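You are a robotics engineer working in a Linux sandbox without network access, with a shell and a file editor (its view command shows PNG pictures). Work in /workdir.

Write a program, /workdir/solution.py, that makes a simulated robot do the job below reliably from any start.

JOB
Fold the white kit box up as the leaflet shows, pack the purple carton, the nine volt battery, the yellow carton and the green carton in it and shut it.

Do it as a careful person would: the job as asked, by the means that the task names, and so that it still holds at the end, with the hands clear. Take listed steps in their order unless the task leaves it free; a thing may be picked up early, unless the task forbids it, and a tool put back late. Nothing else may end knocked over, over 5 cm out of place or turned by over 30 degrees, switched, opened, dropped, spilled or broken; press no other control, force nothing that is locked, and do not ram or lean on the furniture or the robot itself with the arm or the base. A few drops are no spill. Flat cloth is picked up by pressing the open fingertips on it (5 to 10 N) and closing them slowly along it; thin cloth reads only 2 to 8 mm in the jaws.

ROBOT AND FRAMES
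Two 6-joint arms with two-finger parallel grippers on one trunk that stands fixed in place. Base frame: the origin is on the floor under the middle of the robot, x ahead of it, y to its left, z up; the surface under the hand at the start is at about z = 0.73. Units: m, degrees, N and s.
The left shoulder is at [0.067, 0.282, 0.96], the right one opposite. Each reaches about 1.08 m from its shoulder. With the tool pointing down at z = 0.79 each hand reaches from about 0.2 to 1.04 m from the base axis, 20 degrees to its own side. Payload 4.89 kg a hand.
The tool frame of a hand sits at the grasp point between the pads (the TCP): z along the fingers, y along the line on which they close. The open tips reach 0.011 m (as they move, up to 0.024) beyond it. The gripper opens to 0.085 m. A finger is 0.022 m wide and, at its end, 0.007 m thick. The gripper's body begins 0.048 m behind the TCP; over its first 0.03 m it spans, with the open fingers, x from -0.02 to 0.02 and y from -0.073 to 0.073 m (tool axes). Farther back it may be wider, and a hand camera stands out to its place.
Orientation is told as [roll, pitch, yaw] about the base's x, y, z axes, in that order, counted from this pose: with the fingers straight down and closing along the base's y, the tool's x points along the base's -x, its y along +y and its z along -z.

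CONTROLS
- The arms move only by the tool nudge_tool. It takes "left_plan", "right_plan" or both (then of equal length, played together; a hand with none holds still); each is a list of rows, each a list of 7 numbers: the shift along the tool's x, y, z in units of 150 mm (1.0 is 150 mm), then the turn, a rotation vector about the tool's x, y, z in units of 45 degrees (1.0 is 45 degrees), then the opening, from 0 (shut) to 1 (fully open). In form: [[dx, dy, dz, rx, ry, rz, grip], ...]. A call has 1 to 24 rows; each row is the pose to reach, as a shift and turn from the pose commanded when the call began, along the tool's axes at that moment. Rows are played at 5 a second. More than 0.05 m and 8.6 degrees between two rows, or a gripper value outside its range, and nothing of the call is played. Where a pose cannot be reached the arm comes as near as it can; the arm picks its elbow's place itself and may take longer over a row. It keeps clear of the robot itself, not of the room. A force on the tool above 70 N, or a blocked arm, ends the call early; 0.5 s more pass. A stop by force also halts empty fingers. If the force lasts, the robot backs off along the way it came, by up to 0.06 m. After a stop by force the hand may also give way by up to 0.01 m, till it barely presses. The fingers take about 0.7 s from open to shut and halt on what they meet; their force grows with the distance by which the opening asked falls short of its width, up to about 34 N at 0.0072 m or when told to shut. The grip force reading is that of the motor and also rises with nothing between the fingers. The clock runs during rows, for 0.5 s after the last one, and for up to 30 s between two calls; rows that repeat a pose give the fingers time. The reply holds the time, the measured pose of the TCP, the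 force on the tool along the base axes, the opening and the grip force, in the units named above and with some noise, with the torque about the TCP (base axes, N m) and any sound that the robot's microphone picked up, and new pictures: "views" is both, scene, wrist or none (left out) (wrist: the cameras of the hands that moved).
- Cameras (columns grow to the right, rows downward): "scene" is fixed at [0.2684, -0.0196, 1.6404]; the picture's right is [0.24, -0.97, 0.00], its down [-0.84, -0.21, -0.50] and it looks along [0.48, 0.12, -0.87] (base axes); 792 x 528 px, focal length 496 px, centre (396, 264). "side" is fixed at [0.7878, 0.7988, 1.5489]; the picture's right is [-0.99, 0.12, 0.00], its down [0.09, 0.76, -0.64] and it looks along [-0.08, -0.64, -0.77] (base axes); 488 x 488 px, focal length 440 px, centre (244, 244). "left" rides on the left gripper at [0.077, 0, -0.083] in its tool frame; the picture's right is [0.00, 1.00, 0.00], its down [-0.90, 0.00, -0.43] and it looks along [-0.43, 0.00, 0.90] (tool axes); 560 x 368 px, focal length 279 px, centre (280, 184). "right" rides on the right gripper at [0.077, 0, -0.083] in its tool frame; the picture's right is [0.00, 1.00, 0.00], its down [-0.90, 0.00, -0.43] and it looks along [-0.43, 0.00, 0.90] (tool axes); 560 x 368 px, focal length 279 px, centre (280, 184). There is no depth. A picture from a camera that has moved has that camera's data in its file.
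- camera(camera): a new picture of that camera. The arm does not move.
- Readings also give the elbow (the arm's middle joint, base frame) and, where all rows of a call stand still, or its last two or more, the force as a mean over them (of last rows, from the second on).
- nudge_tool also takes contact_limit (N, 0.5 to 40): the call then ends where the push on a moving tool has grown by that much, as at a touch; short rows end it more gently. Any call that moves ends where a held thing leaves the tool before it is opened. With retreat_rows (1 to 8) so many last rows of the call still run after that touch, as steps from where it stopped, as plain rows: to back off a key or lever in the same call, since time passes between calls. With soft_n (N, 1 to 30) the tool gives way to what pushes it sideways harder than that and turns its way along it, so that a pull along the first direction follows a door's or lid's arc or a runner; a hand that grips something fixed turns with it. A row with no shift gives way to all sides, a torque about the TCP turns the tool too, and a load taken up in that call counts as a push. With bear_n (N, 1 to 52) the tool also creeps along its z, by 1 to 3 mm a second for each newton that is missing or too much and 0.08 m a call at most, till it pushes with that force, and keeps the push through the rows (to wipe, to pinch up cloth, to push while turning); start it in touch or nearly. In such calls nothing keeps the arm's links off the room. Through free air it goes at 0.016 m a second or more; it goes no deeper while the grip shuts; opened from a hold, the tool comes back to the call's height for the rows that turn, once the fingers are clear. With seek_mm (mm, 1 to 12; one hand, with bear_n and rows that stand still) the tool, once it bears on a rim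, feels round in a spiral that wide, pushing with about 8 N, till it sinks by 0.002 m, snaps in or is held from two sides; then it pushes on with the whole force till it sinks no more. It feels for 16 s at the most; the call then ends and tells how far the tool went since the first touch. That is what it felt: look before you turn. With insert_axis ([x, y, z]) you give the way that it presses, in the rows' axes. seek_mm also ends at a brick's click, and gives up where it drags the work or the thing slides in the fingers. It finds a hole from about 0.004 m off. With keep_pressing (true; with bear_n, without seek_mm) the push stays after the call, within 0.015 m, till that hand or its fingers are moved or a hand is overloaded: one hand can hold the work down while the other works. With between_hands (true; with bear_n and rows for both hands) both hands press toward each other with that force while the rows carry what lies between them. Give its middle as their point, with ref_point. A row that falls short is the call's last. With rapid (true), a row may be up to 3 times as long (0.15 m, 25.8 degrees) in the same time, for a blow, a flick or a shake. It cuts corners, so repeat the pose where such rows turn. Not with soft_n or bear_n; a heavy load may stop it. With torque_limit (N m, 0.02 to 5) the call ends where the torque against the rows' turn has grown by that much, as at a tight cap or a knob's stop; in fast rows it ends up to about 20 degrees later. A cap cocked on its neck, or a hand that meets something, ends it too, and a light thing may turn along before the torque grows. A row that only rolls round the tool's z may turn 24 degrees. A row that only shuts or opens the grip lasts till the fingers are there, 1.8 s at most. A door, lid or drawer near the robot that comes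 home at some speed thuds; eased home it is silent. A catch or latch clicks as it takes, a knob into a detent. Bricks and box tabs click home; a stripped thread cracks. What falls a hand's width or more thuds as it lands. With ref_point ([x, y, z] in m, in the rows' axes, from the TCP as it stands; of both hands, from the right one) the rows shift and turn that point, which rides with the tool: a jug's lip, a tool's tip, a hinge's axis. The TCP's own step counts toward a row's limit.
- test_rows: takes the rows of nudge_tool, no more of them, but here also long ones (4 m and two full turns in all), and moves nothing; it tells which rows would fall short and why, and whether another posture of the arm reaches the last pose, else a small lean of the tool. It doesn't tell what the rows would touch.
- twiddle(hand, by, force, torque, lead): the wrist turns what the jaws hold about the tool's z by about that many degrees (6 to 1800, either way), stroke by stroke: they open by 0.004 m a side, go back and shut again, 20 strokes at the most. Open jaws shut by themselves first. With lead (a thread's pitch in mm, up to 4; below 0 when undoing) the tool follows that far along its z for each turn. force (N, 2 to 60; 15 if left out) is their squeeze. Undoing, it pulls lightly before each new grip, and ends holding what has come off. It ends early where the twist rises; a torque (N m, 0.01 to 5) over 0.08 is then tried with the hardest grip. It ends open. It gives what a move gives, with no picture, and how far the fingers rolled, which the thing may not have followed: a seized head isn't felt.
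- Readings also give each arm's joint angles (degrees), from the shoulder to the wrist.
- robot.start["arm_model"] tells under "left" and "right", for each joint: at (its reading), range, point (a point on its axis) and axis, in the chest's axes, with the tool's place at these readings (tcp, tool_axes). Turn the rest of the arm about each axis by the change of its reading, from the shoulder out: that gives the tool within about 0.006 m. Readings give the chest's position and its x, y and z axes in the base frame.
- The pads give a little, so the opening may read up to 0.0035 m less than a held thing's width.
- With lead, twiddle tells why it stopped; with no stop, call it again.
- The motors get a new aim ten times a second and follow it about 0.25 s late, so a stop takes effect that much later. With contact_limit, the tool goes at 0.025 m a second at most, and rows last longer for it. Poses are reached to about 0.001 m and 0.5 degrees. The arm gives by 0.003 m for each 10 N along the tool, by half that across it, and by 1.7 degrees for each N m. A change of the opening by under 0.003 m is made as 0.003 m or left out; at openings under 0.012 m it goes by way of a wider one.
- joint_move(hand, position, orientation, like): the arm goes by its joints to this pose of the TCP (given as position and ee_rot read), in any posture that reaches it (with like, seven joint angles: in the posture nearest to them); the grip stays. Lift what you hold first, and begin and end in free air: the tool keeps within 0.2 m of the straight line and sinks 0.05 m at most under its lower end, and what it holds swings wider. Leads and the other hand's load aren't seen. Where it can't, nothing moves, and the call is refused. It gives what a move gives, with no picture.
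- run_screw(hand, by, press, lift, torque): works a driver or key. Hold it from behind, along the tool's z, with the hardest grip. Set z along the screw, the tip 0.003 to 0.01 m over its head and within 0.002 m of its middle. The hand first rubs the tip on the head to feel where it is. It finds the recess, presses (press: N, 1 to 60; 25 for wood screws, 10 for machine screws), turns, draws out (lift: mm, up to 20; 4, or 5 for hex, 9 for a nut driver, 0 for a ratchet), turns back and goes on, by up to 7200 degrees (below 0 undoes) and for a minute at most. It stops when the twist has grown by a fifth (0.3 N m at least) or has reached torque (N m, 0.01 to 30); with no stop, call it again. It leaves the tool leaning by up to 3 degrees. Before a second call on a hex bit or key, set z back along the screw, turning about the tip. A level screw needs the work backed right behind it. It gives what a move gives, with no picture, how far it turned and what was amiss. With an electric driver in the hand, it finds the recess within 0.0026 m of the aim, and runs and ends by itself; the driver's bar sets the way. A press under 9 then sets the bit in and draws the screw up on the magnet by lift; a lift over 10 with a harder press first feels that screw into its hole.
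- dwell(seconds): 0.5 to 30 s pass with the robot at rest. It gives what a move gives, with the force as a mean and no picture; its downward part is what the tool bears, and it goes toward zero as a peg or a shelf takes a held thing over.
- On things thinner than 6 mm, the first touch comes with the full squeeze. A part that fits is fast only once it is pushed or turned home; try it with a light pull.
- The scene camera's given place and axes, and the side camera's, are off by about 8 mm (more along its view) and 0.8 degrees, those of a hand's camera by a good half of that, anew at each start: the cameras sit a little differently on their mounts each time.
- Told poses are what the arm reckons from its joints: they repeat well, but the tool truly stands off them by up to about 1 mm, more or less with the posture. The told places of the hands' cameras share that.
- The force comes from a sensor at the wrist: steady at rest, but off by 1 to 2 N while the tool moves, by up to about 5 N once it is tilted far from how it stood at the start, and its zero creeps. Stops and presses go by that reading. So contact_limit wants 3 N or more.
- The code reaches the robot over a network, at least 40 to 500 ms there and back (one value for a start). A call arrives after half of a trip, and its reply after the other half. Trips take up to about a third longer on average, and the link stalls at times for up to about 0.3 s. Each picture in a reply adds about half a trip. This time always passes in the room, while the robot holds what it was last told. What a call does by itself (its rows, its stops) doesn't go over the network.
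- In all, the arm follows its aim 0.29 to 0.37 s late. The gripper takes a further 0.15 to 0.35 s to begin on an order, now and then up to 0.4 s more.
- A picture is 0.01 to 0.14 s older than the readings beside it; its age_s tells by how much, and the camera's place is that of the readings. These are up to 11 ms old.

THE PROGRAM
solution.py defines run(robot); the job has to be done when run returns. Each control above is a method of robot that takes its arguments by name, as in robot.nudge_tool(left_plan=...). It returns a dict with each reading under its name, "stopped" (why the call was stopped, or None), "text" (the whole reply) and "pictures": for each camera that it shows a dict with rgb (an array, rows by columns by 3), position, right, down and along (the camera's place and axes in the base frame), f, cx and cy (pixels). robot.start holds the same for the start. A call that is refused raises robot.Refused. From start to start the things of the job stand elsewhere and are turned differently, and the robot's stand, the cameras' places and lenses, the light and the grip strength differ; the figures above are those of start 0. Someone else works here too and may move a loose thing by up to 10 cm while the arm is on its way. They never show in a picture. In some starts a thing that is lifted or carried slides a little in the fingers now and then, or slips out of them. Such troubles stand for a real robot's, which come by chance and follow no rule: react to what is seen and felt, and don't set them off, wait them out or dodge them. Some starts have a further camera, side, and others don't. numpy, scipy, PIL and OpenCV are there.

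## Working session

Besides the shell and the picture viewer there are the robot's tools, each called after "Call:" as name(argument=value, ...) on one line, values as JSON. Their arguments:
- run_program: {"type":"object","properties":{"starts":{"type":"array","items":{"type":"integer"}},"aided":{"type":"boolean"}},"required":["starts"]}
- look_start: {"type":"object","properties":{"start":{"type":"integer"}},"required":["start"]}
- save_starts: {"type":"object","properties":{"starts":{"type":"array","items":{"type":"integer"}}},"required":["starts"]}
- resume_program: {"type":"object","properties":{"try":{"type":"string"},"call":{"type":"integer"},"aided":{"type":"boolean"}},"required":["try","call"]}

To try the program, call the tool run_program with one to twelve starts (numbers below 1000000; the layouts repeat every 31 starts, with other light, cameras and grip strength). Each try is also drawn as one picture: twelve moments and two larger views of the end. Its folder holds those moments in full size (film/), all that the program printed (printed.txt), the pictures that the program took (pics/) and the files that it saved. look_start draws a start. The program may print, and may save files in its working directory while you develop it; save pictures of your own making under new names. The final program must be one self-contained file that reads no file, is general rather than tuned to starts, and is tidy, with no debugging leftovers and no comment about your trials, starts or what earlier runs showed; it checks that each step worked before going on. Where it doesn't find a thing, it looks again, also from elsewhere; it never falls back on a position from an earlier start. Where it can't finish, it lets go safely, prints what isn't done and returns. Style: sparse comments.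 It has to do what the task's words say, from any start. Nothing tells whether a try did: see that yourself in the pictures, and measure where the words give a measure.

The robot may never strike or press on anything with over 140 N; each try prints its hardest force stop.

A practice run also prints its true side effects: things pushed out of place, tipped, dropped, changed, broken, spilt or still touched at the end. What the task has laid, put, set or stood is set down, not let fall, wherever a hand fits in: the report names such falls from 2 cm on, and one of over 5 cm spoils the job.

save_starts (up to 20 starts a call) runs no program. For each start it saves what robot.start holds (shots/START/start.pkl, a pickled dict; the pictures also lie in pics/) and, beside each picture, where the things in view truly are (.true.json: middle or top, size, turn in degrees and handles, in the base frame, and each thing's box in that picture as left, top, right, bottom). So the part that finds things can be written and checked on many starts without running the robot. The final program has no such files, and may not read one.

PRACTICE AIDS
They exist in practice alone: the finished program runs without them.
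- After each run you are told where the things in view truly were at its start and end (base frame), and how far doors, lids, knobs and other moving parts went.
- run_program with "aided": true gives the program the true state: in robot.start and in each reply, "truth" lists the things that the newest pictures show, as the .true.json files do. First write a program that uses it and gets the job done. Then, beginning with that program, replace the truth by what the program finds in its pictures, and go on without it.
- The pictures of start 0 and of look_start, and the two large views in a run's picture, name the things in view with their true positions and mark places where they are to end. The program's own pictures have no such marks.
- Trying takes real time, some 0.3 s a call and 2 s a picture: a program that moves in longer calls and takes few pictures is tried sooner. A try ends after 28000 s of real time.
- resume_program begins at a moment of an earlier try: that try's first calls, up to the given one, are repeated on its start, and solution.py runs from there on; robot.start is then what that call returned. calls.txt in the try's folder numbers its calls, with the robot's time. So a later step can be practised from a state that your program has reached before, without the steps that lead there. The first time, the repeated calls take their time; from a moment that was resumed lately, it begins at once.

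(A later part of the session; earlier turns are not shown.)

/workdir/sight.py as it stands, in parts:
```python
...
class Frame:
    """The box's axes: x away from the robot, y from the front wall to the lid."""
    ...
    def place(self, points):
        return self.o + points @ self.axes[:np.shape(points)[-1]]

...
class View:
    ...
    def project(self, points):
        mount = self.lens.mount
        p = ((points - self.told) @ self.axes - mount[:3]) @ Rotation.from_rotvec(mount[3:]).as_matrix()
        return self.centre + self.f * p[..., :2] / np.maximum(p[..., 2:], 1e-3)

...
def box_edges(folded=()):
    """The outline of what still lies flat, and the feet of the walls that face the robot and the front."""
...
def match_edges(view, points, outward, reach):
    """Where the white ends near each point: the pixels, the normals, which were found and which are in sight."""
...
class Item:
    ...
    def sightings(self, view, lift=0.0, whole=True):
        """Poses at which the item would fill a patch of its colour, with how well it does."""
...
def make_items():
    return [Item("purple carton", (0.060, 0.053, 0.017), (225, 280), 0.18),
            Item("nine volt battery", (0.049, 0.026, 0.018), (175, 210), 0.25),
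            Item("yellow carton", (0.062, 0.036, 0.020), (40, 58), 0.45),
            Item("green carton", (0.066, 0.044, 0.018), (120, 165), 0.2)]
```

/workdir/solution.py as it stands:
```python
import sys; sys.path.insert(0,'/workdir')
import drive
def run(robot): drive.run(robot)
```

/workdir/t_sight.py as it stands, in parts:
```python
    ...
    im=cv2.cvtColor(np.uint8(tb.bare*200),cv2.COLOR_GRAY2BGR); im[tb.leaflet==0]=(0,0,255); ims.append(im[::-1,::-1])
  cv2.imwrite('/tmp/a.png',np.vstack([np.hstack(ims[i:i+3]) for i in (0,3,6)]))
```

Call:
run_program(starts=[14,11,26,20], aided=true)

```text
start 14: the program ran to its end; ended at 802 s after 385 calls; force stops 0; side effects: none; picture: runs/041_start14/film.png
truly, at the start (base frame, m): white kit box middle [0.783, -0.067, 0.731], turned 0.0 degrees; purple carton middle [0.755, 0.301, 0.738], turned 124.0 degrees; white kit box inside top [0.783, -0.065, 0.733], turned 0.0 degrees; nine volt battery middle [0.935, 0.329, 0.739], turned -139.0 degrees; yellow carton middle [0.729, -0.305, 0.74], turned 39.0 degrees; green carton middle [0.946, -0.368, 0.739], turned 58.0 degrees; white kit box left lid wing middle [0.683, 0.143, 0.731], turned to 0.0 degrees (shut 90.0, open 0.0); white kit box lid flap middle [0.784, 0.235, 0.731], turned to 0.0 degrees (shut 90.0, open 0.0); white kit box lid middle [0.783, 0.139, 0.731], turned to 0.0 degrees (shut 90.0, open 0.0); white kit box left back ear middle [0.673, 0.039, 0.731], turned to 0.0 degrees (shut 90.0, open 0.0); white kit box inner wall middle [0.783, -0.227, 0.731], turned to 0.0 degrees (shut 90.0, open 0.0); white kit box wall top middle [0.783, -0.2, 0.731], turned to -0.0 degrees (shut 90.0, open 0.0); white kit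 box back wall middle [0.783, 0.039, 0.731], turned to -0.0 degrees (shut 90.0, open 0.0); white kit box left front ear middle [0.672, -0.174, 0.731], turned to -0.0 degrees (shut 90.0, open 0.0); white kit box front wall middle [0.783, -0.173, 0.731], turned to -0.0 degrees (shut 90.0, open 0.0); white kit box right lid wing middle [0.884, 0.142, 0.731], turned to 0.0 degrees (shut 90.0, open 0.0)
truly, at the end (base frame, m): white kit box middle [0.709, -0.062, 0.732], turned -1.0 degrees; purple carton middle [0.696, 0.349, 0.738], turned 122.0 degrees; white kit box inside top [0.709, -0.06, 0.733], turned -1.0 degrees; nine volt battery middle [0.935, 0.329, 0.739], turned -139.0 degrees; yellow carton middle [0.784, -0.317, 0.74], turned 40.0 degrees; green carton middle [0.946, -0.368, 0.739], turned 58.0 degrees; white kit box right lid wing middle [0.792, 0.146, 0.75], turned to 99.3 degrees (shut 90.0, open 0.0); white kit box lid middle [0.713, 0.144, 0.731], turned to 0.0 degrees (shut 90.0, open 0.0); white kit box lid flap middle [0.715, 0.24, 0.732], turned to 0.1 degrees (shut 90.0, open 0.0); white kit box back wall middle [0.711, 0.044, 0.732], turned to -0.0 degrees (shut 90.0, open 0.0); white kit box right back ear middle [0.77, 0.012, 0.755], turned to 97.3 degrees (shut 90.0, open 0.0); white kit box left lid wing middle [0.613, 0.149, 0.732], turned to 0.0 degrees (shut 90.0, open 0.0); white kit box left back ear middle [0.651, 0.013, 0.755], turned to 98.0 degrees (shut 90.0, open 0.0); white kit box wall top middle [0.708, -0.174, 0.772], turned to 39.2 degrees (shut 90.0, open 0.0); white kit box inner wall middle [0.708, -0.152, 0.786], turned to 63.8 degrees (shut 90.0, open 0.0); white kit box left front ear middle [0.651, -0.14, 0.755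], turned to 87.6 degrees (shut 90.0, open 0.0)
truly, parts that move: white kit box left lid wing turns from 90 (shut) to 0 (open) degrees: 0 at the start, 0 to 0 on the way, 0 at the end; white kit box lid flap turns from 90 (shut) to 0 (open) degrees: 0 at the start, 0 to 0.1 on the way, 0.1 at the end; white kit box lid turns from 90 (shut) to 0 (open) degrees: 0 at the start, 0 to 0.1 on the way, 0 at the end; white kit box left back ear turns from 90 (shut) to 0 (open) degrees: 0 at the start, -68 to 165 on the way, 98 at the end; white kit box inner wall turns from 90 (shut) to 0 (open) degrees: 0 at the start, -1.4 to 115 on the way, 63.8 at the end; white kit box wall top turns from 90 (shut) to 0 (open) degrees: -0 at the start, -0 to 77.1 on the way, 39.2 at the end; white kit box back wall turns from 90 (shut) to 0 (open) degrees: -0 at the start, -0.1 to 0.2 on the way, -0 at the end; white kit box left front ear turns from 90 (shut) to 0 (open) degrees: -0 at the start, -68.1 to 151.6 on the way, 87.6 at the end
he tool; the comma 228:stopped in row 3 (left hand): the held thing left the tool; the comman LF=80 Ls=87 RF=79 Rs=87
  #232 loc lr ag1.00/1 err[ 0.4 -0.3] -0.1 off[ 2.5 -0.5] -1.1 
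  #236 loc l ag1.00/1 err[ 1.5 -0.1] -0.4 off[ 1.5 -0.7] -1.4 
[5] fold the back ears ok call 247 t496 F31 246:stopped in row 3 (right hand): the held thing left the tool; the comma LB=98 RB=97
  #250 loc lr ag0.89/1 err[ 0.6 -0.1] -0.1 off[ 2.3 -0.7] -1.1 
  #254 loc r ag0.75/1 err[ 0.7 -0.7] -0.0 off[ 2.2 -0.1] -1.0 
  preload out40.1 edge46.5
  pinch 0.0299
Trying to fold the front: the inner wall did not latch.
  #285 loc lr ag0.64/1 err[ 0.1 -1.6] 0.4 off[3.9 4.7] -1.6 wt=9
  #288 loc l ag1.00/1 err[ 1.5 -0.5] 0.2 off[2.4 3.7] -1.8 
  #294 loc lr ag0.61/1 err[-0.3 -1.5] -0.1 off[2.3 2.7] -1.1 
  #298 loc r ag0.75/1 err[ 0.3 -5.7] 0.3 off[1.6 6.9] -0.7 
  preload out46.0 edge51.4
  pinch 0.0309
[6] fold the front ok call 323 t672 F37 281:stopped in row 4 (left hand): the held thing left the tool; the comman 322:stopped in row 4 (left hand): the held thing left the tool; the comman fw=52 iw=64 LF=88 Ls=90 RF=88 Rs=90 wt=39
[7] bring the lid within reach ok call 323 t672 F0 
  #326 loc lr ag0.59/1 err[0.7 0.2] -0.2 off[3.2 1.9] -1.2 
  #330 loc l ag1.00/1 err[1.4 0.3] -0.4 off[2.5 1.9] -1.4 
  preload out32.8 edge38.3
  preload out35.3 edge38.2
[8] fold the far wing ok call 348 t734 F30 347:stopped in row 3 (right hand): the held thing left the tool; the comma Rw=99
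  #351 loc lr ag0.58/1 err[0.1 0.3] 0.0 off[2.8 2.8] -1.0 
  #355 loc r ag0.71/2 err[-11.2 -31.9] 0.5 off[14.4 34.9] -0.5 
Trying to fold the near wing: the box moved before it was held.
  #360 loc lr ag0.60/2 err[0.  0.6] -0.2 off[4.9 2.6] -1.2 
  #363 loc l ag0.93/1 err[0.6 0.6] -0.3 off[4.3 2.6] -1.3 
  #370 loc lr ag0.59/1 err[0.6 0. ] 0.3 off[2.3 1.1] -0.7 
  #374 loc r ag0.74/1 err[-11.3 -30.7] 0.5 off[14.4 31.7] -0.5 
Trying to fold the near wing: the box moved before it was held.
  #379 loc lr ag0.60/2 err[-0.   0.2] 0.1 off[5. 1.] -0.9 
  #383 loc r ag0.74/2 err[-12.4 -31.1] 0.5 off[17.6 32.2] -0.5 
Trying to fold the near wing: the box moved before it was held.
[9] fold the near wing FAILED call 385 t802 F32 356:stopped in row 4 (left hand): the held thing left the tool; the comman 366:stopped in row 3 (right hand): the held thing left the tool; the comma 375:stopped in row 4 (left hand): the held thing left the tool; the comman 384:stopped in row 4 (left hand): the held thing left the tool; the comman

start 11: the program ran to its end; ended at 660 s after 256 calls; force stops 0; side effects: none; picture: runs/041_start11/film.png
truly, at the start (base frame, m): white kit box middle [0.819, -0.097, 0.731], turned 21.0 degrees; purple carton middle [0.844, 0.336, 0.738], turned -102.0 degrees; white kit box inside top [0.819, -0.096, 0.733], turned 21.0 degrees; nine volt battery middle [0.898, 0.196, 0.739], turned -154.0 degrees; yellow carton middle [0.657, -0.139, 0.74], turned 111.0 degrees; green carton middle [0.979, -0.339, 0.739], turned -20.0 degrees; white kit box left front ear middle [0.754, -0.237, 0.731], turned to -0.0 degrees (shut 90.0, open 0.0); white kit box lid flap middle [0.713, 0.185, 0.731], turned to 0.0 degrees (shut 90.0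, open 0.0); white kit box inner wall middle [0.876, -0.247, 0.731], turned to 0.0 degrees (shut 90.0, open 0.0); white kit box wall top middle [0.867, -0.222, 0.731], turned to -0.0 degrees (shut 90.0, open 0.0); white kit box front wall middle [0.857, -0.196, 0.731], turned to -0.0 degrees (shut 90.0, open 0.0); white kit box left side middle [0.716, -0.136, 0.731], turned to 0.0 degrees (shut 90.0, open 0.0); white kit box lid middle [0.747, 0.096, 0.731], turned to 0.0 degrees (shut 90.0, open 0.0); white kit box left lid wing middle [0.652, 0.063, 0.731], turned to 0.0 degrees (shut 90.0, open 0.0); white kit box right lid wing middle [0.84, 0.134, 0.731], turned to 0.0 degrees (shut 90.0, open 0.0); white kit box right front ear middle [0.961, -0.159, 0.731], turned to -0.0 degrees (shut 90.0, open 0.0)
truly, at the end (base frame, m): white kit box middle [0.656, -0.049, 0.732], turned -1.0 degrees; purple carton middle [0.844, 0.336, 0.738], turned -102.0 degrees; white kit box inside top [0.656, -0.048, 0.733], turned -1.0 degrees; nine volt battery middle [0.898, 0.196, 0.739], turned -154.0 degrees; yellow carton middle [0.728, -0.339, 0.74], turned 105.0 degrees; green carton middle [0.979, -0.339, 0.739], turned -20.0 degrees; white kit box right back ear middle [0.718, 0.024, 0.756], turned to 97.6 degrees (shut 90.0, open 0.0); white kit box left back ear middle [0.597, 0.027, 0.756], turned to 97.2 degrees (shut 90.0, open 0.0); white kit box right side middle [0.743, -0.051, 0.756], turned to 88.5 degrees (shut 90.0, open 0.0); white kit box left side middle [0.568, -0.047, 0.756], turned to 87.8 degrees (shut 90.0, open 0.0); white kit box back wall middle [0.658, 0.056, 0.732], turned to -0.0 degrees (shut 90.0, open 0.0); white kit box right front ear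 middle [0.712, -0.134, 0.756], turned to 79.1 degrees (shut 90.0, open 0.0); white kit box left front ear middle [0.595, -0.131, 0.757], turned to 80.6 degrees (shut 90.0, open 0.0); white kit box front wall middle [0.653, -0.155, 0.732], turned to 0.0 degrees (shut 90.0, open 0.0); white kit box inner wall middle [0.652, -0.209, 0.736], turned to -1.4 degrees (shut 90.0, open 0.0); white kit box lid middle [0.66, 0.157, 0.731], turned to 0.0 degrees (shut 90.0, open 0.0)
truly, parts that move: white kit box left front ear turns from 90 (shut) to 0 (open) degrees: -0 at the start, -68.3 to 151.6 on the way, 80.6 at the end; white kit box lid flap turns from 90 (shut) to 0 (open) degrees: 0 at the start, 0 to 0 on the way, 0 at the end; white kit box inner wall turns from 90 (shut) to 0 (open) degrees: 0 at the start, -1.4 to 14.6 on the way, -1.4 at the end; white kit box wall top turns from 90 (shut) to 0 (open) degrees: -0 at the start, -0 to 15 on the way, 10 at the end; white kit box front wall turns from 90 (shut) to 0 (open) degrees: -0 at the start, -1.1 to 3.3 on the way, 0 at the end; white kit box left side turns from 90 (shut) to 0 (open) degrees: 0 at the start, 0 to 157.6 on the way, 87.8 at the end; white kit box lid turns from 90 (shut) to 0 (open) degrees: 0 at the start, 0 to 0.1 on the way, 0 at the end; white kit box left lid wing turns from 90 (shut) to 0 (open) degrees: 0 at the start, 0 to 0 on the way, 0 at the end
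lr ag0.81/1 err[-0.7 -0.4] 0.1 off[38.5 -8.5] 4.1 
  #93 loc l ag0.99/1 err[ 0.3 -1. ] 0.1 off[38.5 -8.1] 4.1 
  #99 loc lr ag0.99/1 err[-0.2  0.6] -0.1 off[11.1 -2.6] 0.9 
  #102 loc l ag0.99/1 err[-0.5 -0.4] -0.1 off[11.3 -1.6] 0.9 
  #108 loc lr ag0.99/1 err[0.  0.4] -0.0 off[ 2.8 -0.4] -0.0 
  #112 loc r ag0.99/1 err[-0.4  0.9] 0.0 off[ 3.3 -1. ] 0.0 
  preload out41.1 edge47.0
  preload out45.0 edge47.3
Trying to fold the far side: the panel did not come up.
  #132 loc lr ag0.99/1 err[-0.6  0.6] -0.5 off[-1.6 -1.6] -0.5 
  #136 loc r ag1.00/1 err[0.4 0.8] -0.5 off[-1.6 -1.8] -0.5 
  preload out41.6 edge47.3
  preload out42.9 edge45.5
[2] fold the far side ok call 155 t361 F32 85:stopped in row 5 (right hand): the held thing left the tool; the comma 128:stopped in row 4 (left hand): the held thing left the tool; the comman 154:stopped in row 4 (left hand): the held thing left the tool; the comman RB=-40 RF=-40 Rs=94
  #158 loc lr ag0.99/1 err[0.1 0.5] 0.4 off[-2.3 -2.5] -0.6 
  #162 loc l ag1.00/1 err[-0.1 -0.5] 0.2 off[-2.  -1.5] -0.8 
[3] fold the near side ok call 170 t413 F31 LB=-38 LF=-38 Ls=93
  #173 loc lr ag0.90/1 err[-0.   0.2] 0.1 off[-0.2 -2.2] -0.9 
  #177 loc r ag0.82/1 err[0.  0.7] 0.1 off[-0.2 -2.7] -0.9 
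[4] fold the front ears ok call 186 t462 F31 185:stopped in row 3 (left hand): the held thing left the tool; the comman LF=81 Ls=87 RF=79 Rs=87
  #189 loc lr ag0.90/1 err[ 0.6 -0. ] 0.2 off[ 0.3 -2. ] -0.8 
  #193 loc l ag1.00/1 err[ 1.2 -0.8] -0.0 off[-0.4 -1.2] -1.0 
[5] fold the back ears ok call 204 t526 F32 203:stopped in row 4 (right hand): the held thing left the tool; the comma LB=97 RB=98
  #207 loc lr ag0.82/1 err[0.5 0.3] 0.1 off[ 0.3 -2.3] -0.9 
  #211 loc r ag0.11/2 err[0.5 0.3] 0.1 off[ 0.3 -2.3] -0.9 
Trying to fold the front: the box's edges were not found.
  #216 loc lr ag0.81/1 err[ 0.3 -0.6] 0.1 off[0.6 2.6] -0.9 
  #220 loc r ag0.58/1 err[ 3.1 -0.5] 1.1 off[-2.3  2.5] 0.1 
  preload out41.5 edge46.8
  pinch 0.0299
Trying to fold the front: the inner wall did not latch.
  #250 loc lr ag0.56/1 err[-0.9 -0.4] -0.4 off[1.7 8.4] -1.4 wt=10
  #254 loc r ag0.13/2 err[-0.9 -0.4] -0.4 off[1.7 8.4] -1.4 
Trying to fold the front: the box's edges were not found.
[6] fold the front FAILED call 256 t659 F31 212:stopped in row 4 (left hand): the held thing left the tool; the comman 246:stopped in row 4 (left hand): the held thing left the tool; the comman 255:stopped in row 4 (left hand): the held thing left the tool; the comman

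start 26: the program ran to its end; ended at 492 s after 233 calls; force stops 0; side effects: none; picture: runs/041_start26/film.png
truly, at the start (base frame, m): white kit box middle [0.759, -0.169, 0.731], turned -42.0 degrees; purple carton middle [0.706, 0.333, 0.738], turned -49.0 degrees; white kit box inside top [0.761, -0.168, 0.733], turned -42.0 degrees; nine volt battery middle [0.71, 0.107, 0.739], turned -88.0 degrees; yellow carton middle [0.711, -0.421, 0.74], turned 60.0 degrees; green carton middle [0.903, -0.381, 0.739], turned -70.0 degrees; white kit box inner wall middle [0.652, -0.288, 0.731], turned to 0.0 degrees (shut 90.0, open 0.0); white kit box wall top middle [0.67, -0.268, 0.731], turned to -0.0 degrees (shut 90.0, open 0.0); white kit box left front ear middle [0.605, -0.175, 0.731], turned to -0.0 degrees (shut 90.0, open 0.0); white kit box front wall middle [0.688, -0.248, 0.731], turned to -0.0 degrees (shut 90.0, open 0.0); white kit box left back ear middle [0.748, -0.017, 0.731], turned to 0.0 degrees (shut 90.0, open 0.0); white kit box left side middle [0.677, -0.095, 0.731], turned to 0.0 degrees (shut 90.0, open 0.0); white kit box right front ear middle [0.769, -0.323, 0.731], turned to -0.0 degrees (shut 90.0, open 0.0); white kit box left lid wing middle [0.826, 0.053, 0.731], turned to 0.0 degrees (shut 90.0, open 0.0)
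truly, at the end (base frame, m): white kit box middle [0.657, -0.062, 0.732], turned -24.0 degrees; purple carton middle [0.706, 0.333, 0.738], turned -49.0 degrees; white kit box inside top [0.658, -0.061, 0.733], turned -24.0 degrees; nine volt battery middle [0.876, 0.254, 0.739], turned -107.0 degrees; yellow carton middle [0.711, -0.421, 0.74], turned 60.0 degrees; green carton middle [0.903, -0.381, 0.739], turned -70.0 degrees; white kit box front wall middle [0.615, -0.159, 0.732], turned to 0.0 degrees (shut 90.0, open 0.0); white kit box back wall middle [0.699, 0.034, 0.732], turned to -0.0 degrees (shut 90.0, open 0.0); white kit box left side middle [0.556, -0.018, 0.732], turned to 0.0 degrees (shut 90.0, open 0.0); white kit box right side middle [0.758, -0.107, 0.732], turned to 0.0 degrees (shut 90.0, open 0.0); white kit box left lid wing middle [0.649, 0.17, 0.732], turned to 0.0 degrees (shut 90.0, open 0.0); white kit box wall top middle [0.604, -0.184, 0.732], turned to -0.0 degrees (shut 90.0, open 0.0); white kit box left back ear middle [0.598, 0.078, 0.732], turned to 0.0 degrees (shut 90.0, open 0.0); white kit box left front ear middle [0.513, -0.117, 0.732], turned to 0.0 degrees (shut 90.0, open 0.0); white kit box right back ear middle [0.8, -0.01, 0.732], turned to 0.0 degrees (shut 90.0, open 0.0); white kit box right front ear middle [0.715, -0.205, 0.732], turned to 0.0 degrees (shut 90.0, open 0.0)
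truly, parts that move: white kit box inner wall turns from 90 (shut) to 0 (open) degrees: 0 at the start, 0 to 0 on the way, -0 at the end; white kit box wall top turns from 90 (shut) to 0 (open) degrees: -0 at the start, -0 to -0 on the way, -0 at the end; white kit box left front ear turns from 90 (shut) to 0 (open) degrees: -0 at the start, -0 to -0 on the way, 0 at the end; white kit box front wall turns from 90 (shut) to 0 (open) degrees: -0 at the start, -0 to -0 on the way, 0 at the end; white kit box left back ear turns from 90 (shut) to 0 (open) degrees: 0 at the start, 0 to 0 on the way, 0 at the end; white kit box left side turns from 90 (shut) to 0 (open) degrees: 0 at the start, 0 to 0 on the way, 0 at the end; white kit box right front ear turns from 90 (shut) to 0 (open) degrees: -0 at the start, -0 to -0 on the way, 0 at the end; white kit box left lid wing turns from 90 (shut) to 0 (open) degrees: 0 at the start, 0 to 0 on the way, 0 at the end
.5] 0 z60/60
  #72 spot nine [0.876, 0.259] err[-0.   1.2] 0 z12/12
  #78 spot nine [0.875, 0.254] err[-1.3 -0. ] 0 z0/0
  #82 loc l ag1.00/1 err[ 1.5 -1. ] 0.1 off[ 48.3 -22.3] -33.9 
  #88 loc lr ag1.00/2 err[0.4 0.2] -0.0 off[21.5 -3. ] -27.0 
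  #91 loc l ag0.99/1 err[ 0.7 -0.6] -0.1 off[21.6 -2.1] -27.1 
  #97 loc lr ag0.99/2 err[0.8 0.3] 0.1 off[16.1 -0.9] -25.9 
  #100 loc l ag0.99/1 err[ 1.3 -0.4] 0.0 off[15.9 -0. ] -26.0 
  #106 loc lr ag0.98/2 err[ 0.4 -0.5] -0.2 off[12.8  0.7] -25.2 
  #109 loc l ag0.99/1 err[ 1.1 -1.3] -0.4 off[12.5  1.6] -25.4 
  #115 loc lr ag0.99/2 err[0.4 0.1] -0.0 off[11.5  1.1] -25.0 
  #118 loc l ag0.99/1 err[ 1.1 -0.5] -0.1 off[11.2  1.9] -25.1 
Trying to fold the far side: the box would not slide to its place.
  #125 loc lr ag0.99/2 err[0.6 0.2] 0.1 off[10.3  1.1] -24.9 
  #128 loc l ag0.98/1 err[ 1.1 -0.5] 0.0 off[10.2  2. ] -25.0 
  #134 loc lr ag0.99/2 err[1.  0.3] 0.2 off[9.  1.1] -24.8 
  #137 loc l ag0.99/1 err[ 1.3 -0.7] 0.1 off[9.  2.2] -24.9 
  #143 loc lr ag0.99/2 err[1.  0.1] 0.3 off[8.1 1.3] -24.7 
  #146 loc l ag0.99/1 err[ 1.4 -0.8] 0.2 off[8.  2.3] -24.8 
  #152 loc lr ag0.99/2 err[ 0.1 -0. ] 0.5 off[6.9 1.1] -24.5 
  #155 loc l ag0.99/1 err[ 0.8 -1. ] 0.4 off[6.7 2.3] -24.6 
  #161 loc lr ag0.99/2 err[0.2 0.1] -0.4 off[6.7 1. ] -24.4 
  #164 loc l ag0.99/1 err[ 0.9 -0.8] -0.5 off[6.4 2.1] -24.5 
  #170 loc lr ag1.00/2 err[ 0.3 -0.4] -0.4 off[5.8 1.5] -24.4 
  #173 loc l ag0.99/1 err[ 1. -1.] -0.5 off[5.4 2.3] -24.5 
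Trying to fold the far side: the box would not slide to its place.
  #180 loc lr ag0.99/2 err[ 0.9 -0.5] -0.3 off[5.3 0.9] -24.3 
  #183 loc l ag0.99/1 err[ 1.6 -1.5] -0.4 off[5.2 2. ] -24.4 
  #189 loc lr ag0.99/2 err[ 0.4 -0.6] -0.3 off[4.8 0.7] -24.3 
  #192 loc l ag0.99/1 err[ 0.9 -1.5] -0.3 off[4.8 1.7] -24.3 
  #198 loc lr ag1.00/2 err[ 0.3 -0.2] -0.1 off[4.8 0.3] -24.1 
  #201 loc l ag0.99/1 err[ 1.1 -1.2] -0.2 off[4.5 1.6] -24.2 
  #208 loc lr ag0.99/2 err[ 1.  -0.6] 0.1 off[ 4.3 -0.1] -23.9 
  #211 loc l ag0.99/1 err[ 1.5 -1.4] 0.0 off[4.2 0.9] -24.0 
  #217 loc lr ag0.99/2 err[ 1.  -0.2] 0.2 off[ 4.1 -0.4] -23.8 
  #220 loc l ag0.99/1 err[ 1.5 -1. ] 0.1 off[4.  0.5] -23.9 
  #226 loc lr ag0.99/2 err[ 0.3 -0.2] 0.3 off[ 3.7 -0.7] -23.7 
  #229 loc l ag0.99/1 err[ 1.1 -1.1] 0.2 off[3.4 0.4] -23.8 
Trying to fold the far side: the box would not slide to its place.
[2] fold the far side FAILED call 233 t492 F15 204:stopped in row 3 (right hand): the held thing left the tool; the comma

start 20: the program ran to its end; ended at 563 s after 254 calls; force stops 0; side effects: none; picture: runs/041_start20/film.png
truly, at the start (base frame, m): white kit box middle [0.858, 0.061, 0.731], turned 142.0 degrees; purple carton middle [0.775, 0.343, 0.738], turned -167.0 degrees; white kit box inside top [0.857, 0.06, 0.733], turned 142.0 degrees; nine volt battery middle [0.889, 0.403, 0.739], turned -66.0 degrees; yellow carton middle [0.794, -0.268, 0.74], turned 132.0 degrees; green carton middle [0.905, -0.279, 0.739], turned 68.0 degrees; white kit box lid flap middle [0.672, -0.177, 0.731], turned to 0.0 degrees (shut 90.0, open 0.0); white kit box left lid wing middle [0.809, -0.165, 0.731], turned to 0.0 degrees (shut 90.0, open 0.0); white kit box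 lid middle [0.731, -0.101, 0.731], turned to -0.0 degrees (shut 90.0, open 0.0); white kit box right lid wing middle [0.65, -0.042, 0.731], turned to 0.0 degrees (shut 90.0, open 0.0); white kit box left back ear middle [0.881, -0.089, 0.731], turned to 0.0 degrees (shut 90.0, open 0.0); white kit box back wall middle [0.793, -0.022, 0.731], turned to -0.0 degrees (shut 90.0, open 0.0); white kit box right back ear middle [0.706, 0.047, 0.731], turned to 0.0 degrees (shut 90.0, open 0.0)
truly, at the end (base frame, m): white kit box middle [0.756, 0.062, 0.732], turned 163.0 degrees; purple carton middle [0.793, 0.369, 0.738], turned -167.0 degrees; white kit box inside top [0.756, 0.06, 0.733], turned 163.0 degrees; nine volt battery middle [0.889, 0.403, 0.739], turned -66.0 degrees; yellow carton middle [0.927, 0.31, 0.74], turned 133.0 degrees; green carton middle [0.905, -0.279, 0.739], turned 68.0 degrees; white kit box back wall middle [0.726, -0.039, 0.732], turned to -0.0 degrees (shut 90.0, open 0.0); white kit box front wall middle [0.787, 0.163, 0.732], turned to 0.0 degrees (shut 90.0, open 0.0); white kit box right side middle [0.651, 0.094, 0.732], turned to 0.0 degrees (shut 90.0, open 0.0); white kit box left side middle [0.862, 0.03, 0.732], turned to 0.0 degrees (shut 90.0, open 0.0); white kit box wall top middle [0.795, 0.189, 0.732], turned to -0.0 degrees (shut 90.0, open 0.0); white kit box right back ear middle [0.62, -0.007, 0.732], turned to 0.0 degrees (shut 90.0, open 0.0); white kit box left back ear middle [0.832, -0.071, 0.732], turned to 0.0 degrees (shut 90.0, open 0.0); white kit box right front ear middle [0.682, 0.197, 0.732], turned to 0.0 degrees (shut 90.0, open 0.0); white kit box left front ear middle [0.893, 0.133, 0.732], turned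 to 0.0 degrees (shut 90.0, open 0.0); white kit box inner wall middle [0.803, 0.215, 0.732], turned to -0.0 degrees (shut 90.0, open 0.0)
truly, parts that move: white kit box lid flap turns from 90 (shut) to 0 (open) degrees: 0 at the start, 0 to 0 on the way, 0 at the end; white kit box left lid wing turns from 90 (shut) to 0 (open) degrees: 0 at the start, 0 to 0 on the way, 0 at the end; white kit box lid turns from 90 (shut) to 0 (open) degrees: -0 at the start, -0 to -0 on the way, -0 at the end; white kit box right lid wing turns from 90 (shut) to 0 (open) degrees: 0 at the start, 0 to 0 on the way, -0 at the end; white kit box left back ear turns from 90 (shut) to 0 (open) degrees: 0 at the start, 0 to 0 on the way, 0 at the end; white kit box back wall turns from 90 (shut) to 0 (open) degrees: -0 at the start, -0 to -0 on the way, -0 at the end; white kit box right back ear turns from 90 (shut) to 0 (open) degrees: 0 at the start, 0 to 0 on the way, 0 at the end; white kit box right side turns from 90 (shut) to 0 (open) degrees: 0 at the start, 0 to 0 on the way, 0 at the end
#134 loc lr ag1.00/2 err[0.  0.7] 0.2 off[ 6.3 -5.8] -17.8 
  #137 loc r ag1.00/1 err[-0.   0.3] 0.2 off[ 6.3 -5.4] -17.8 
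Trying to fold the far side: the box would not slide to its place.
  #144 loc lr ag1.00/2 err[-0.3 -0.1] 0.3 off[ 5.4 -5.9] -17.7 
  #147 loc r ag1.00/1 err[-0.   0.4] 0.3 off[ 5.3 -5.5] -17.7 
  #153 loc lr ag1.00/2 err[0.3 0.3] 0.4 off[ 4.9 -5.5] -17.6 
  #156 loc r ag1.00/1 err[ 0.4 -0.1] 0.4 off[ 4.7 -5.2] -17.6 
  #162 loc lr ag1.00/2 err[0.3 0.7] -0.5 off[ 4.1 -5.8] -17.5 
  #165 loc r ag1.00/1 err[0.2 0.5] -0.5 off[ 4.1 -5.7] -17.5 
  #171 loc lr ag1.00/2 err[0.3 0.3] -0.4 off[ 4.  -5.5] -17.4 
  #174 loc r ag1.00/1 err[0.2 0.2] -0.4 off[ 4.  -5.4] -17.4 
  #180 loc lr ag1.00/2 err[0.2 0.4] -0.4 off[ 4.1 -5.5] -17.4 
  #183 loc r ag1.00/1 err[0.2 0.2] -0.4 off[ 4.  -5.4] -17.4 
  #190 loc lr ag1.00/2 err[-0.4  0.4] -0.4 off[ 3.7 -5.4] -17.4 
  #193 loc r ag0.99/1 err[-0.2  0.3] -0.3 off[ 3.4 -5.3] -17.3 
Trying to fold the far side: the box would not slide to its place.
  #200 loc lr ag1.00/2 err[-0.4  0.3] -0.3 off[ 3.6 -5.3] -17.3 
  #203 loc r ag0.99/1 err[-0.2  0. ] -0.2 off[ 3.4 -5. ] -17.2 
  #209 loc lr ag1.00/2 err[-0.1  0.1] -0.2 off[ 3.3 -5.2] -17.2 
  #212 loc r ag1.00/1 err[ 0.  -0.3] -0.2 off[ 3.  -4.8] -17.2 
  #219 loc lr ag1.00/2 err[-0.1 -0.2] -0.2 off[ 3.2 -4.9] -17.2 
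  #222 loc r ag0.99/1 err[ 0.2 -0.3] -0.2 off[ 2.9 -4.9] -17.2 
  #229 loc lr ag1.00/2 err[ 0.3 -0.3] -0.1 off[ 2.7 -5. ] -17.1 
  #232 loc r ag1.00/1 err[ 0.5 -0.5] -0.1 off[ 2.5 -4.7] -17.1 
  #238 loc lr ag1.00/2 err[-0.3 -0.1] -0.1 off[ 2.4 -5. ] -17.1 
  #241 loc r ag1.00/1 err[-0.  -0.4] -0.0 off[ 2.1 -4.8] -17.0 
  #247 loc lr ag1.00/2 err[-0.1  0. ] -0.0 off[ 2.3 -5.1] -17.0 
  #250 loc r ag1.00/1 err[ 0.1 -0.4] 0.0 off[ 1.9 -4.7] -17.0 
Trying to fold the far side: the box would not slide to its place.
[2] fold the far side FAILED call 254 t563 F11 92:stopped in row 3 (left hand): the held thing left the tool; the comman 111:stopped in row 3 (left hand): the held thing left the tool; the comman 121:stopped in row 3 (left hand): the held thing left the tool; the comman 140:stopped in row 3 (left hand): the held thing left the tool; the comman 186:stopped in row 3 (left hand): the held thing left the tool; the comman 215:stopped in row 3 (left hand): the held thing left the tool; the comman 225:stopped in row 3 (left hand): the held thing left the tool; the comman 253:stopped in row 3 (left hand): the held thing left the tool; the comman
```

```bash
cd /workdir; sed 's/[0-9]*:stopped in row [0-9]* ([a-z]* hand): the held thing left the tool; the comman\?//g' runs/041_start14/printed.txt | head -42 | cut -c1-150; echo; sed 's/[0-9]*:stopped in row [0-9]* ([a-z]* hand): the held thing left the tool; the comman\?//g' runs/041_start11/printed.txt | head -22 | cut -c1-150; ls runs/041_start11/pics | tail -12; sed -n 254,281p runs/041_start14/calls.txt | cut -c1-140
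```

```text
  #23 spot purp [0.756, 0.299] err[ 0.7 -1.9] -0 z-0/0
  #23 spot nine [0.937, 0.331] err[2.1 1.7] 8 z0/0
  #23 spot yell [0.73, -0.305] err[0.6 0.5] 2 z0/0
  #23 spot gree [0.948, -0.37] err[ 2.5 -1.6] 2 z0/0
[0] find the box and the things to pack ok call 23 t38 F1 
[1] choose where to fold ok call 23 t38 F0 
  home [0.702, -0.063, 90.0] edge 0.637 end -0.443
  #26 loc lr ag0.98/2 err[0.1 0.5] -0.2 off[80.8 -4.3] -0.2 
  #28 spot purp [0.755, 0.299] err[ 0.3 -2. ] -1 z-0/0
  #30 spot purp [0.755, 0.299] err[-0.4 -1.9] -1 z-0/0
  #37 spot purp [0.698, 0.347] err[ 0.6 -0.4] 0 z-0/0
  #39 spot purp [0.698, 0.345] err[ 1.3 -2.1] -1 z-0/0
  #41 spot purp [0.698, 0.346] err[ 1.  -1.2] -0 z-0/0
  #47 spot purp [0.696, 0.348] err[-0.1 -0.6] -84 z60/59
  #50 spot purp [0.697, 0.349] err[ 0.5 -0.4] 1 z13/12
  #56 spot purp [0.696, 0.347] err[-0.2 -1.8] -1 z-0/0
  #59 spot yell MISS 
  #62 spot yell [0.729, -0.305] err[0.5 0.1] -0 z0/0
  #65 spot yell MISS 
  #68 spot yell [0.73, -0.305] err[0.8 0. ] -0 z0/0
  #71 spot yell MISS 
  #74 spot yell [0.73, -0.305] err[ 0.5 -0. ] 1 z0/0
  #77 spot yell MISS 
  #80 spot yell [0.73, -0.305] err[1.2 0. ] 3 z0/0
  #83 spot yell [0.729, -0.304] err[0.1 1. ] 2 z0/0
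  #85 spot yell MISS 
  #87 spot yell MISS 
  #90 spot yell [0.73, -0.305] err[0.6 0.2] 1 z0/0
  #93 spot yell [0.729, -0.305] err[-0.2  0.4] 0 z0/0
  #95 spot yell [0.729, -0.304] err[-0.2  1. ] 0 z0/0
  #101 spot yell [0.784, -0.316] err[0.9 1.2] -1 z60/60
  #104 spot yell [0.785, -0.316] err[0.6 0.8] -1 z12/12
  #110 spot yell [0.784, -0.316] err[0.1 0.8] -0 z0/0
  #114 loc l ag0.99/1 err[0.2 0.3] -0.2 off[80.7 -4.2] -0.2 
  #120 loc lr ag1.00/1 err[0.8 0.8] 0.2 off[27.1 -0.6] -2.8 
  #123 loc l ag0.99/1 err[0.9 0.7] 0.1 off[27.  -0.5] -2.9 
  #130 loc lr ag0.99/1 err[ 0.1 -0. ] -0.2 off[8.8 0.2] -2.2 
  #133 loc l ag0.99/1 err[ 0.5 -0. ] -0.3 off[8.5 0.2] -2.3 
  #139 loc lr ag0.99/1 err[0.2 0.3] -0.4 off[ 4.7 -0.2] -1.4 
  #142 loc l ag0.99/1 err[0.6 0.2] -0.5 off[ 4.3 -0.1] -1.5 
  #148 loc lr ag0.99/1 err[0.4 0.4] -0.2 off[ 3.5 -0.2] -1.2 
  #152 loc r ag1.00/1 err[0.1 0.4] -0.2 off[ 3.8 -0.3] -1.2 

  #23 spot purp [0.845, 0.336] err[1.4 0.4] -0 z-0/0
  #23 spot nine [0.901, 0.197] err[2.9 1.4] 3 z0/0
  #23 spot yell [0.658, -0.14] err[ 0.6 -1. ] -1 z0/0
  #23 spot gree [0.98, -0.339] err[ 0.9 -0.4] -7 z0/0
[0] find the box and the things to pack ok call 23 t46 F1 
[1] choose where to fold ok call 23 t46 F0 
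  home [0.654, -0.062, 90.0] edge 0.589 end -0.492
  #26 loc lr ag0.95/2 err[-0.7  0.7] -0.3 off[165.7 -35.4] 20.7 
  #28 spot yell [0.657, -0.139] err[-0.5  0.3] -2 z0/0
  #30 spot yell [0.656, -0.142] err[-1.3 -2.5] -5 z0/0
  #36 spot yell [0.727, -0.338] err[-0.3  0.9] 1 z61/60
  #39 spot yell [0.726, -0.344] err[-2.4 -3.1] 2 z12/12
  #45 spot yell MISS 
  #47 spot yell MISS 
  #50 spot yell MISS 
  #53 spot yell MISS 
  #56 spot yell MISS 
  #59 spot yell [0.728, -0.339] err[ 1.4 -0.8] -0 z0/0
  #62 spot yell [0.728, -0.339] err[ 1.3 -1. ] 0 z0/0
  #64 spot yell [0.728, -0.339] err[ 1.4 -1. ] 0 z0/0
  #70 spot yell [0.728, -0.339] err[ 1.2 -0.9] 0 z60/60
  #73 spot yell [0.728, -0.34] err[ 0.2 -1.5] -0 z12/12
257_left.json
257_left.png
258_right.json
258_right.png
263_right.json
263_right.png
294_left.json
294_left.png
295_right.json
295_right.png
300_right.json
300_right.png
254 509.0 s camera
255 511.6 s nudge_tool
256 514.6 s nudge_tool
257 516.0 s nudge_tool
258 517.3 s nudge_tool
259 518.8 s nudge_tool
260 520.1 s nudge_tool
261 521.5 s nudge_tool
262 524.4 s nudge_tool
263 526.1 s nudge_tool
264 532.7 s nudge_tool
265 535.8 s nudge_tool
266 537.1 s nudge_tool
267 541.3 s nudge_tool
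268 546.8 s nudge_tool
269 550.4 s nudge_tool
270 553.5 s nudge_tool
271 555.4 s nudge_tool
272 557.0 s nudge_tool
273 559.7 s nudge_tool
274 562.3 s nudge_tool
275 564.2 s nudge_tool
276 567.0 s nudge_tool
277 568.5 s nudge_tool
278 570.1 s nudge_tool
279 571.6 s nudge_tool
280 574.6 s nudge_tool
281 575.9 s nudge_tool
```

```bash
cd /workdir; cat > vw.py <<'E'
import pickle,sys
from job import *
np.set_printoptions(precision=2,suppress=True,linewidth=200)
def load(run):
    L,LOG=pickle.load(open(f'/workdir/runs/{run}/views.pkl','rb'))
    return {n:dict(n=n,hand=h,view=View(p,L[h],w),folded=f,T=T,pose=pose,items=it,pic=p) for n,h,w,f,p,T,pose,it in LOG}
def tbox(e):
    t=e['T']['white kit box']; return Frame((*t['centre'][:2],t['yaw']+90))
def draw(e,box=None,edges=None,mask=False):
    v=e['view']; im=np.uint8(e['pic']['rgb']).copy()
    if mask: im[v.clear==0,0]=np.minimum(im[v.clear==0,0].astype(int)+50,255)
    if box is not None:
        P,O=edges or box_edges(e['folded']); px,n,found,ins=match_edges(v,box.place(P),O@box.axes,2)
        for p,f,i in zip(v.project(box.place(P)),found,ins):
            if i: cv2.circle(im,tuple(np.int32(p)),1,(0,255,0) if f else (255,0,0),-1)
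    cv2.putText(im,str(e['n']),(4,16),0,0.5,(255,255,0),1); return im
def save(ims,cols=3,scale=1):
    ims=list(ims)+[ims[0]*0]*(-len(ims)%cols)
    M=np.vstack([np.hstack(ims[i:i+cols]) for i in range(0,len(ims),cols)])
    cv2.imwrite('/tmp/a.png',cv2.resize(M,None,fx=scale,fy=scale,interpolation=cv2.INTER_AREA)[:,:,::-1])
E
python3 - <<'E'
from vw import *
A=load('041_start14'); B=load('041_start11')
ims=[draw(A[59],mask=True),draw(B[45],mask=True),draw(B[211],tbox(B[211])),draw(A[254],tbox(A[254])),draw(A[285],tbox(A[285])),draw(A[355],tbox(A[355]))]
save(ims)
for e in A[59],B[45]:
    v=e['view']; p=v.project(np.array(e['T']['yellow carton']['centre'])+[0,0,.01]); hsv=cv2.cvtColor(np.float32(v.rgb/v.lens.white),cv2.COLOR_RGB2HSV); x,y=np.int32(p)
    print(np.percentile(hsv[y-15:y+15,x-15:x+15].reshape(-1,3),[10,50,90],axis=0).tolist(), np.percentile(hsv[y-15:y+15,x+70:x+90].reshape(-1,3),[50],axis=0),[(round(q,2)) for q,_ in make_items()[2].sightings(v,0,False)])
E
```

```text
[[40.02747688293457, 0.31225324869155885, 0.7544841408729553], [41.671173095703125, 0.4298805743455887, 0.9303883016109467], [42.80715217590332, 0.5132083117961883, 1.0549082159996033]] [[30.71  0.34  0.62]] [np.float64(0.61), np.float64(0.6)]
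[[39.62374763488769, 0.19226422905921936, 0.8919465720653534], [41.04103088378906, 0.28379856050014496, 1.041239082813263], [42.86140365600586, 0.41787493228912354, 1.1761680006980897]] [[31.55  0.37  0.72]] []
```

View /tmp/a.png

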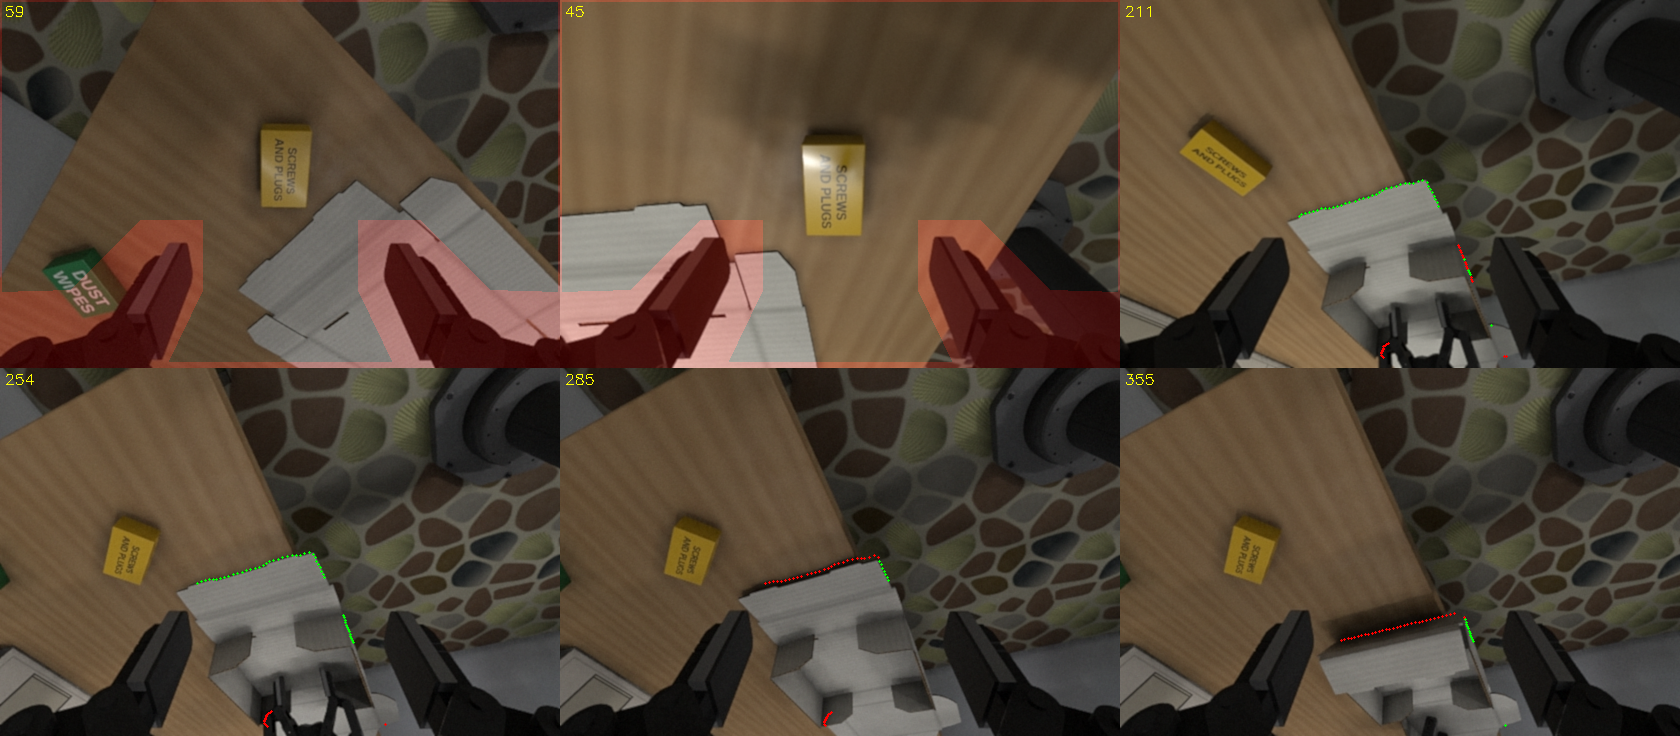

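```bash
cd /workdir; grep -n -A22 -m1 "^edge" runs/023_start14/printed.txt | head -0; for r in 021 022 023; do echo == $r; grep -n -E "lifted|ajar|^edge|^\(0\.0(66|43|0),|^\(0.0,|rest" runs/${r}_start14/printed.txt | tail -n 9 | cut -c1-150; done; cut -c1-150 runs/026_start14/printed.txt | head -30; cut -c1-150 runs/030_start14/printed.txt | head -8; diff <(sed -n '/def raise_front/,/def roll_over/p' runs/023_start14/solution.py) /dev/null | head -5
```

```text
== 021
== 022
8:edge 0.04546454988958464 0.048999999999999995
9:lifted t205 r tip[ 0.7303 -0.2557  0.7581] e[ 1.2 -7.2  1.3] F[  0.  -18.    6.3] w0.0 
10:   lifted BOX [0.727, -0.07, 0.731] 1.0 0 iw=19 LB=77 RB=87 Rs=70 wt=15
11:   ajar BOX [0.727, -0.07, 0.731] 1.0 0 iw=5 wt=1
16:(0.066, 0.058) t214 r tip[ 0.7293 -0.231   0.7867] e[ 0.5 -1.3 -1.5] F[-0.5 -4.3  1.2] w0.0 
18:(0.043, 0.071) t217 r tip[ 0.729  -0.2078  0.7999] e[ 0.6 -1.1 -1.3] F[-0.4 -3.5  1.6] w0.0 
24:   rest BOX [0.727, -0.07, 0.731] 1.0 0 fw=26 iw=10 wt=36
== 023
30:   rest BOX [0.727, -0.068, 0.732] 0.0 0 RB=80 Rs=78
32:   rest BOX [0.727, -0.068, 0.732] 0.0 0 LB=78
37:edge 0.0453138888888889 0.048999999999999995
38:lifted t203 r tip[ 0.7282 -0.2509  0.7598] e[ 1.2 -5.7  3.1] F[  0.8 -16.1   6.2] w0.0 
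39:   lifted BOX [0.728, -0.067, 0.731] 0.0 0 iw=22 wt=15
40:   ajar BOX [0.728, -0.067, 0.731] 0.0 0 iw=6 wt=1
41:(0.066, 0.058) t210 r tip[ 0.7274 -0.2279  0.7889] e[ 0.4 -1.2  0.6] F[ 0.2 -4.3  0.9] w0.0 
43:(0.0, 0.068) t215 r tip[ 0.7276 -0.1609  0.7996] e[ 0.6 -0.2  1.3] F[ 0.6 -2.5  1.2] w0.0 
45:   rest BOX [0.729, -0.067, 0.731] 0.0 0 fw=18 iw=11 wt=37
    BOX [0.729, -0.067, 0.731] 0.0 0 fw=18 iw=11 LB=78 LF=80 Ls=80 RB=80 RF=77 Rs=78 wt=37
(0.001, 0.037, 55, 0.046) t229 r tip[ 0.7293 -0.1372  0.7858] e[ 0.3 -0.7 -0.1] F[ 1.4 -4.9  3.3] w0.0459 
    BOX [0.729, -0.067, 0.731] -1.0 0 fw=88 iw=12 LF=94 Ls=78 RF=96 Rs=76 wt=41
(0.001, 0.035, 38, 0.048) t232 r tip[ 0.7294 -0.131   0.7805] e[ 0.4 -0.2  0.7] F[-0.1 -4.2  4.4] w0.049 
    BOX [0.729, -0.067, 0.731] -1.0 0 fw=92 iw=17 LF=103 Ls=80 RF=105 Rs=79 wt=50
(0.001, 0.031, 23, 0.047) t234 r tip[ 0.7294 -0.1277  0.7737] e[0.4 0.4 3.5] F[-2.1 -2.8 10. ] w0.0479 
    BOX [0.729, -0.067, 0.731] -1.0 0 fw=92 iw=39 Ls=83 Rs=83 wt=52
(0.001, 0.027, 13, 0.039) t237 r tip[ 0.7289 -0.1307  0.762 ] e[-0.1  0.   0.6] F[-0.8 -0.8  6.7] w0.0401 
    BOX [0.729, -0.067, 0.731] -1.0 0 fw=90 iw=57 LF=93 Ls=86 RF=93 Rs=86 wt=62
(0.001, 0.024, 8, 0.029) t239 r tip[ 0.7298 -0.1353  0.7581] e[0.8 0.  2.1] F[-1.2 -1.3  5. ] w0.0299 
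    BOX [0.729, -0.067, 0.731] -1.0 0 iw=66 LF=91 Ls=87 RF=91 Rs=87 wt=71
(0.001, 0.023, 4, 0.019) t240 r tip[ 0.7297 -0.1403  0.7549] e[ 0.7 -0.   1.3] F[ 0.  -1.2  4.6] w0.0207 
    BOX [0.729, -0.067, 0.731] -1.0 0 fw=88 iw=82 LF=89 RF=89 wt=74
(0.001, 0.024, 2, 0.014) t243 r tip[ 0.7293 -0.1438  0.7546] e[ 0.3 -1.1  0.3] F[ 1.5 -0.6  1.3] w0.0119 
    BOX [0.729, -0.067, 0.731] -1.0 0 fw=89 iw=102 wt=70
(0.0015, 0.025, 0, 0.008) t245 r tip[ 0.7293 -0.1447  0.7543] e[ 0.3  1.5 -0.7] F[ 1.1  3.5 -0. ] w0.0109 
    BOX [0.729, -0.067, 0.731] -1.0 0 iw=107
(0.0015, 0.02, 0, 0.008) t247 r tip[ 0.7293 -0.1448  0.7541] e[0.3 1.4 4.1] F[-1.7  3.6  8.8] w0.0109 
    BOX [0.729, -0.067, 0.731] -1.0 0 
(0.0015, 0.018, 0, 0.0) t248 r tip[ 0.7291 -0.1454  0.7541] e[0.1 4.8 6.1] F[-2.3 11.  12.6] w0.0092 
    BOX [0.729, -0.067, 0.731] -1.0 0 iw=110
   open BOX [0.729, -0.067, 0.731] -1.0 0 fw=88 iw=93 wt=63
   up BOX [0.729, -0.067, 0.731] -1.0 0 fw=52 iw=63 LF=82 Ls=83 RF=82 Rs=83 wt=41
    BOX [0.729, -0.068, 0.731] -1.0 0 fw=90 iw=102 LB=78 LF=90 Ls=89 RB=80 Rs=89 wt=77
touch t268 r tip[ 0.7276 -0.1449  0.7827] e[0. 0. 0.] F[-0.1  0.   1.8] w0.0 STOP stopped in row 9 (right hand): the force on the tool changed by as m
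seat t269 r tip[ 0.7277 -0.1441  0.7816] e[ 0.2  0.8 -1.1] F[-4.2 -0.6 15.6] w0.0  heard: click, click
    BOX [0.729, -0.068, 0.731] -1.0 0 fw=90 iw=99 LF=91 wt=80
seat t271 r tip[ 0.7276 -0.1436  0.7807] e[-0.1  0.5 -0.9] F[-9.1 -1.  30.9] w0.0 
    BOX [0.73, -0.068, 0.731] -1.0 0 iw=90 wt=89
   seated BOX [0.73, -0.068, 0.731] -1.0 0 fw=89 LF=90
    BOX [0.73, -0.068, 0.731] -1.0 0 
```

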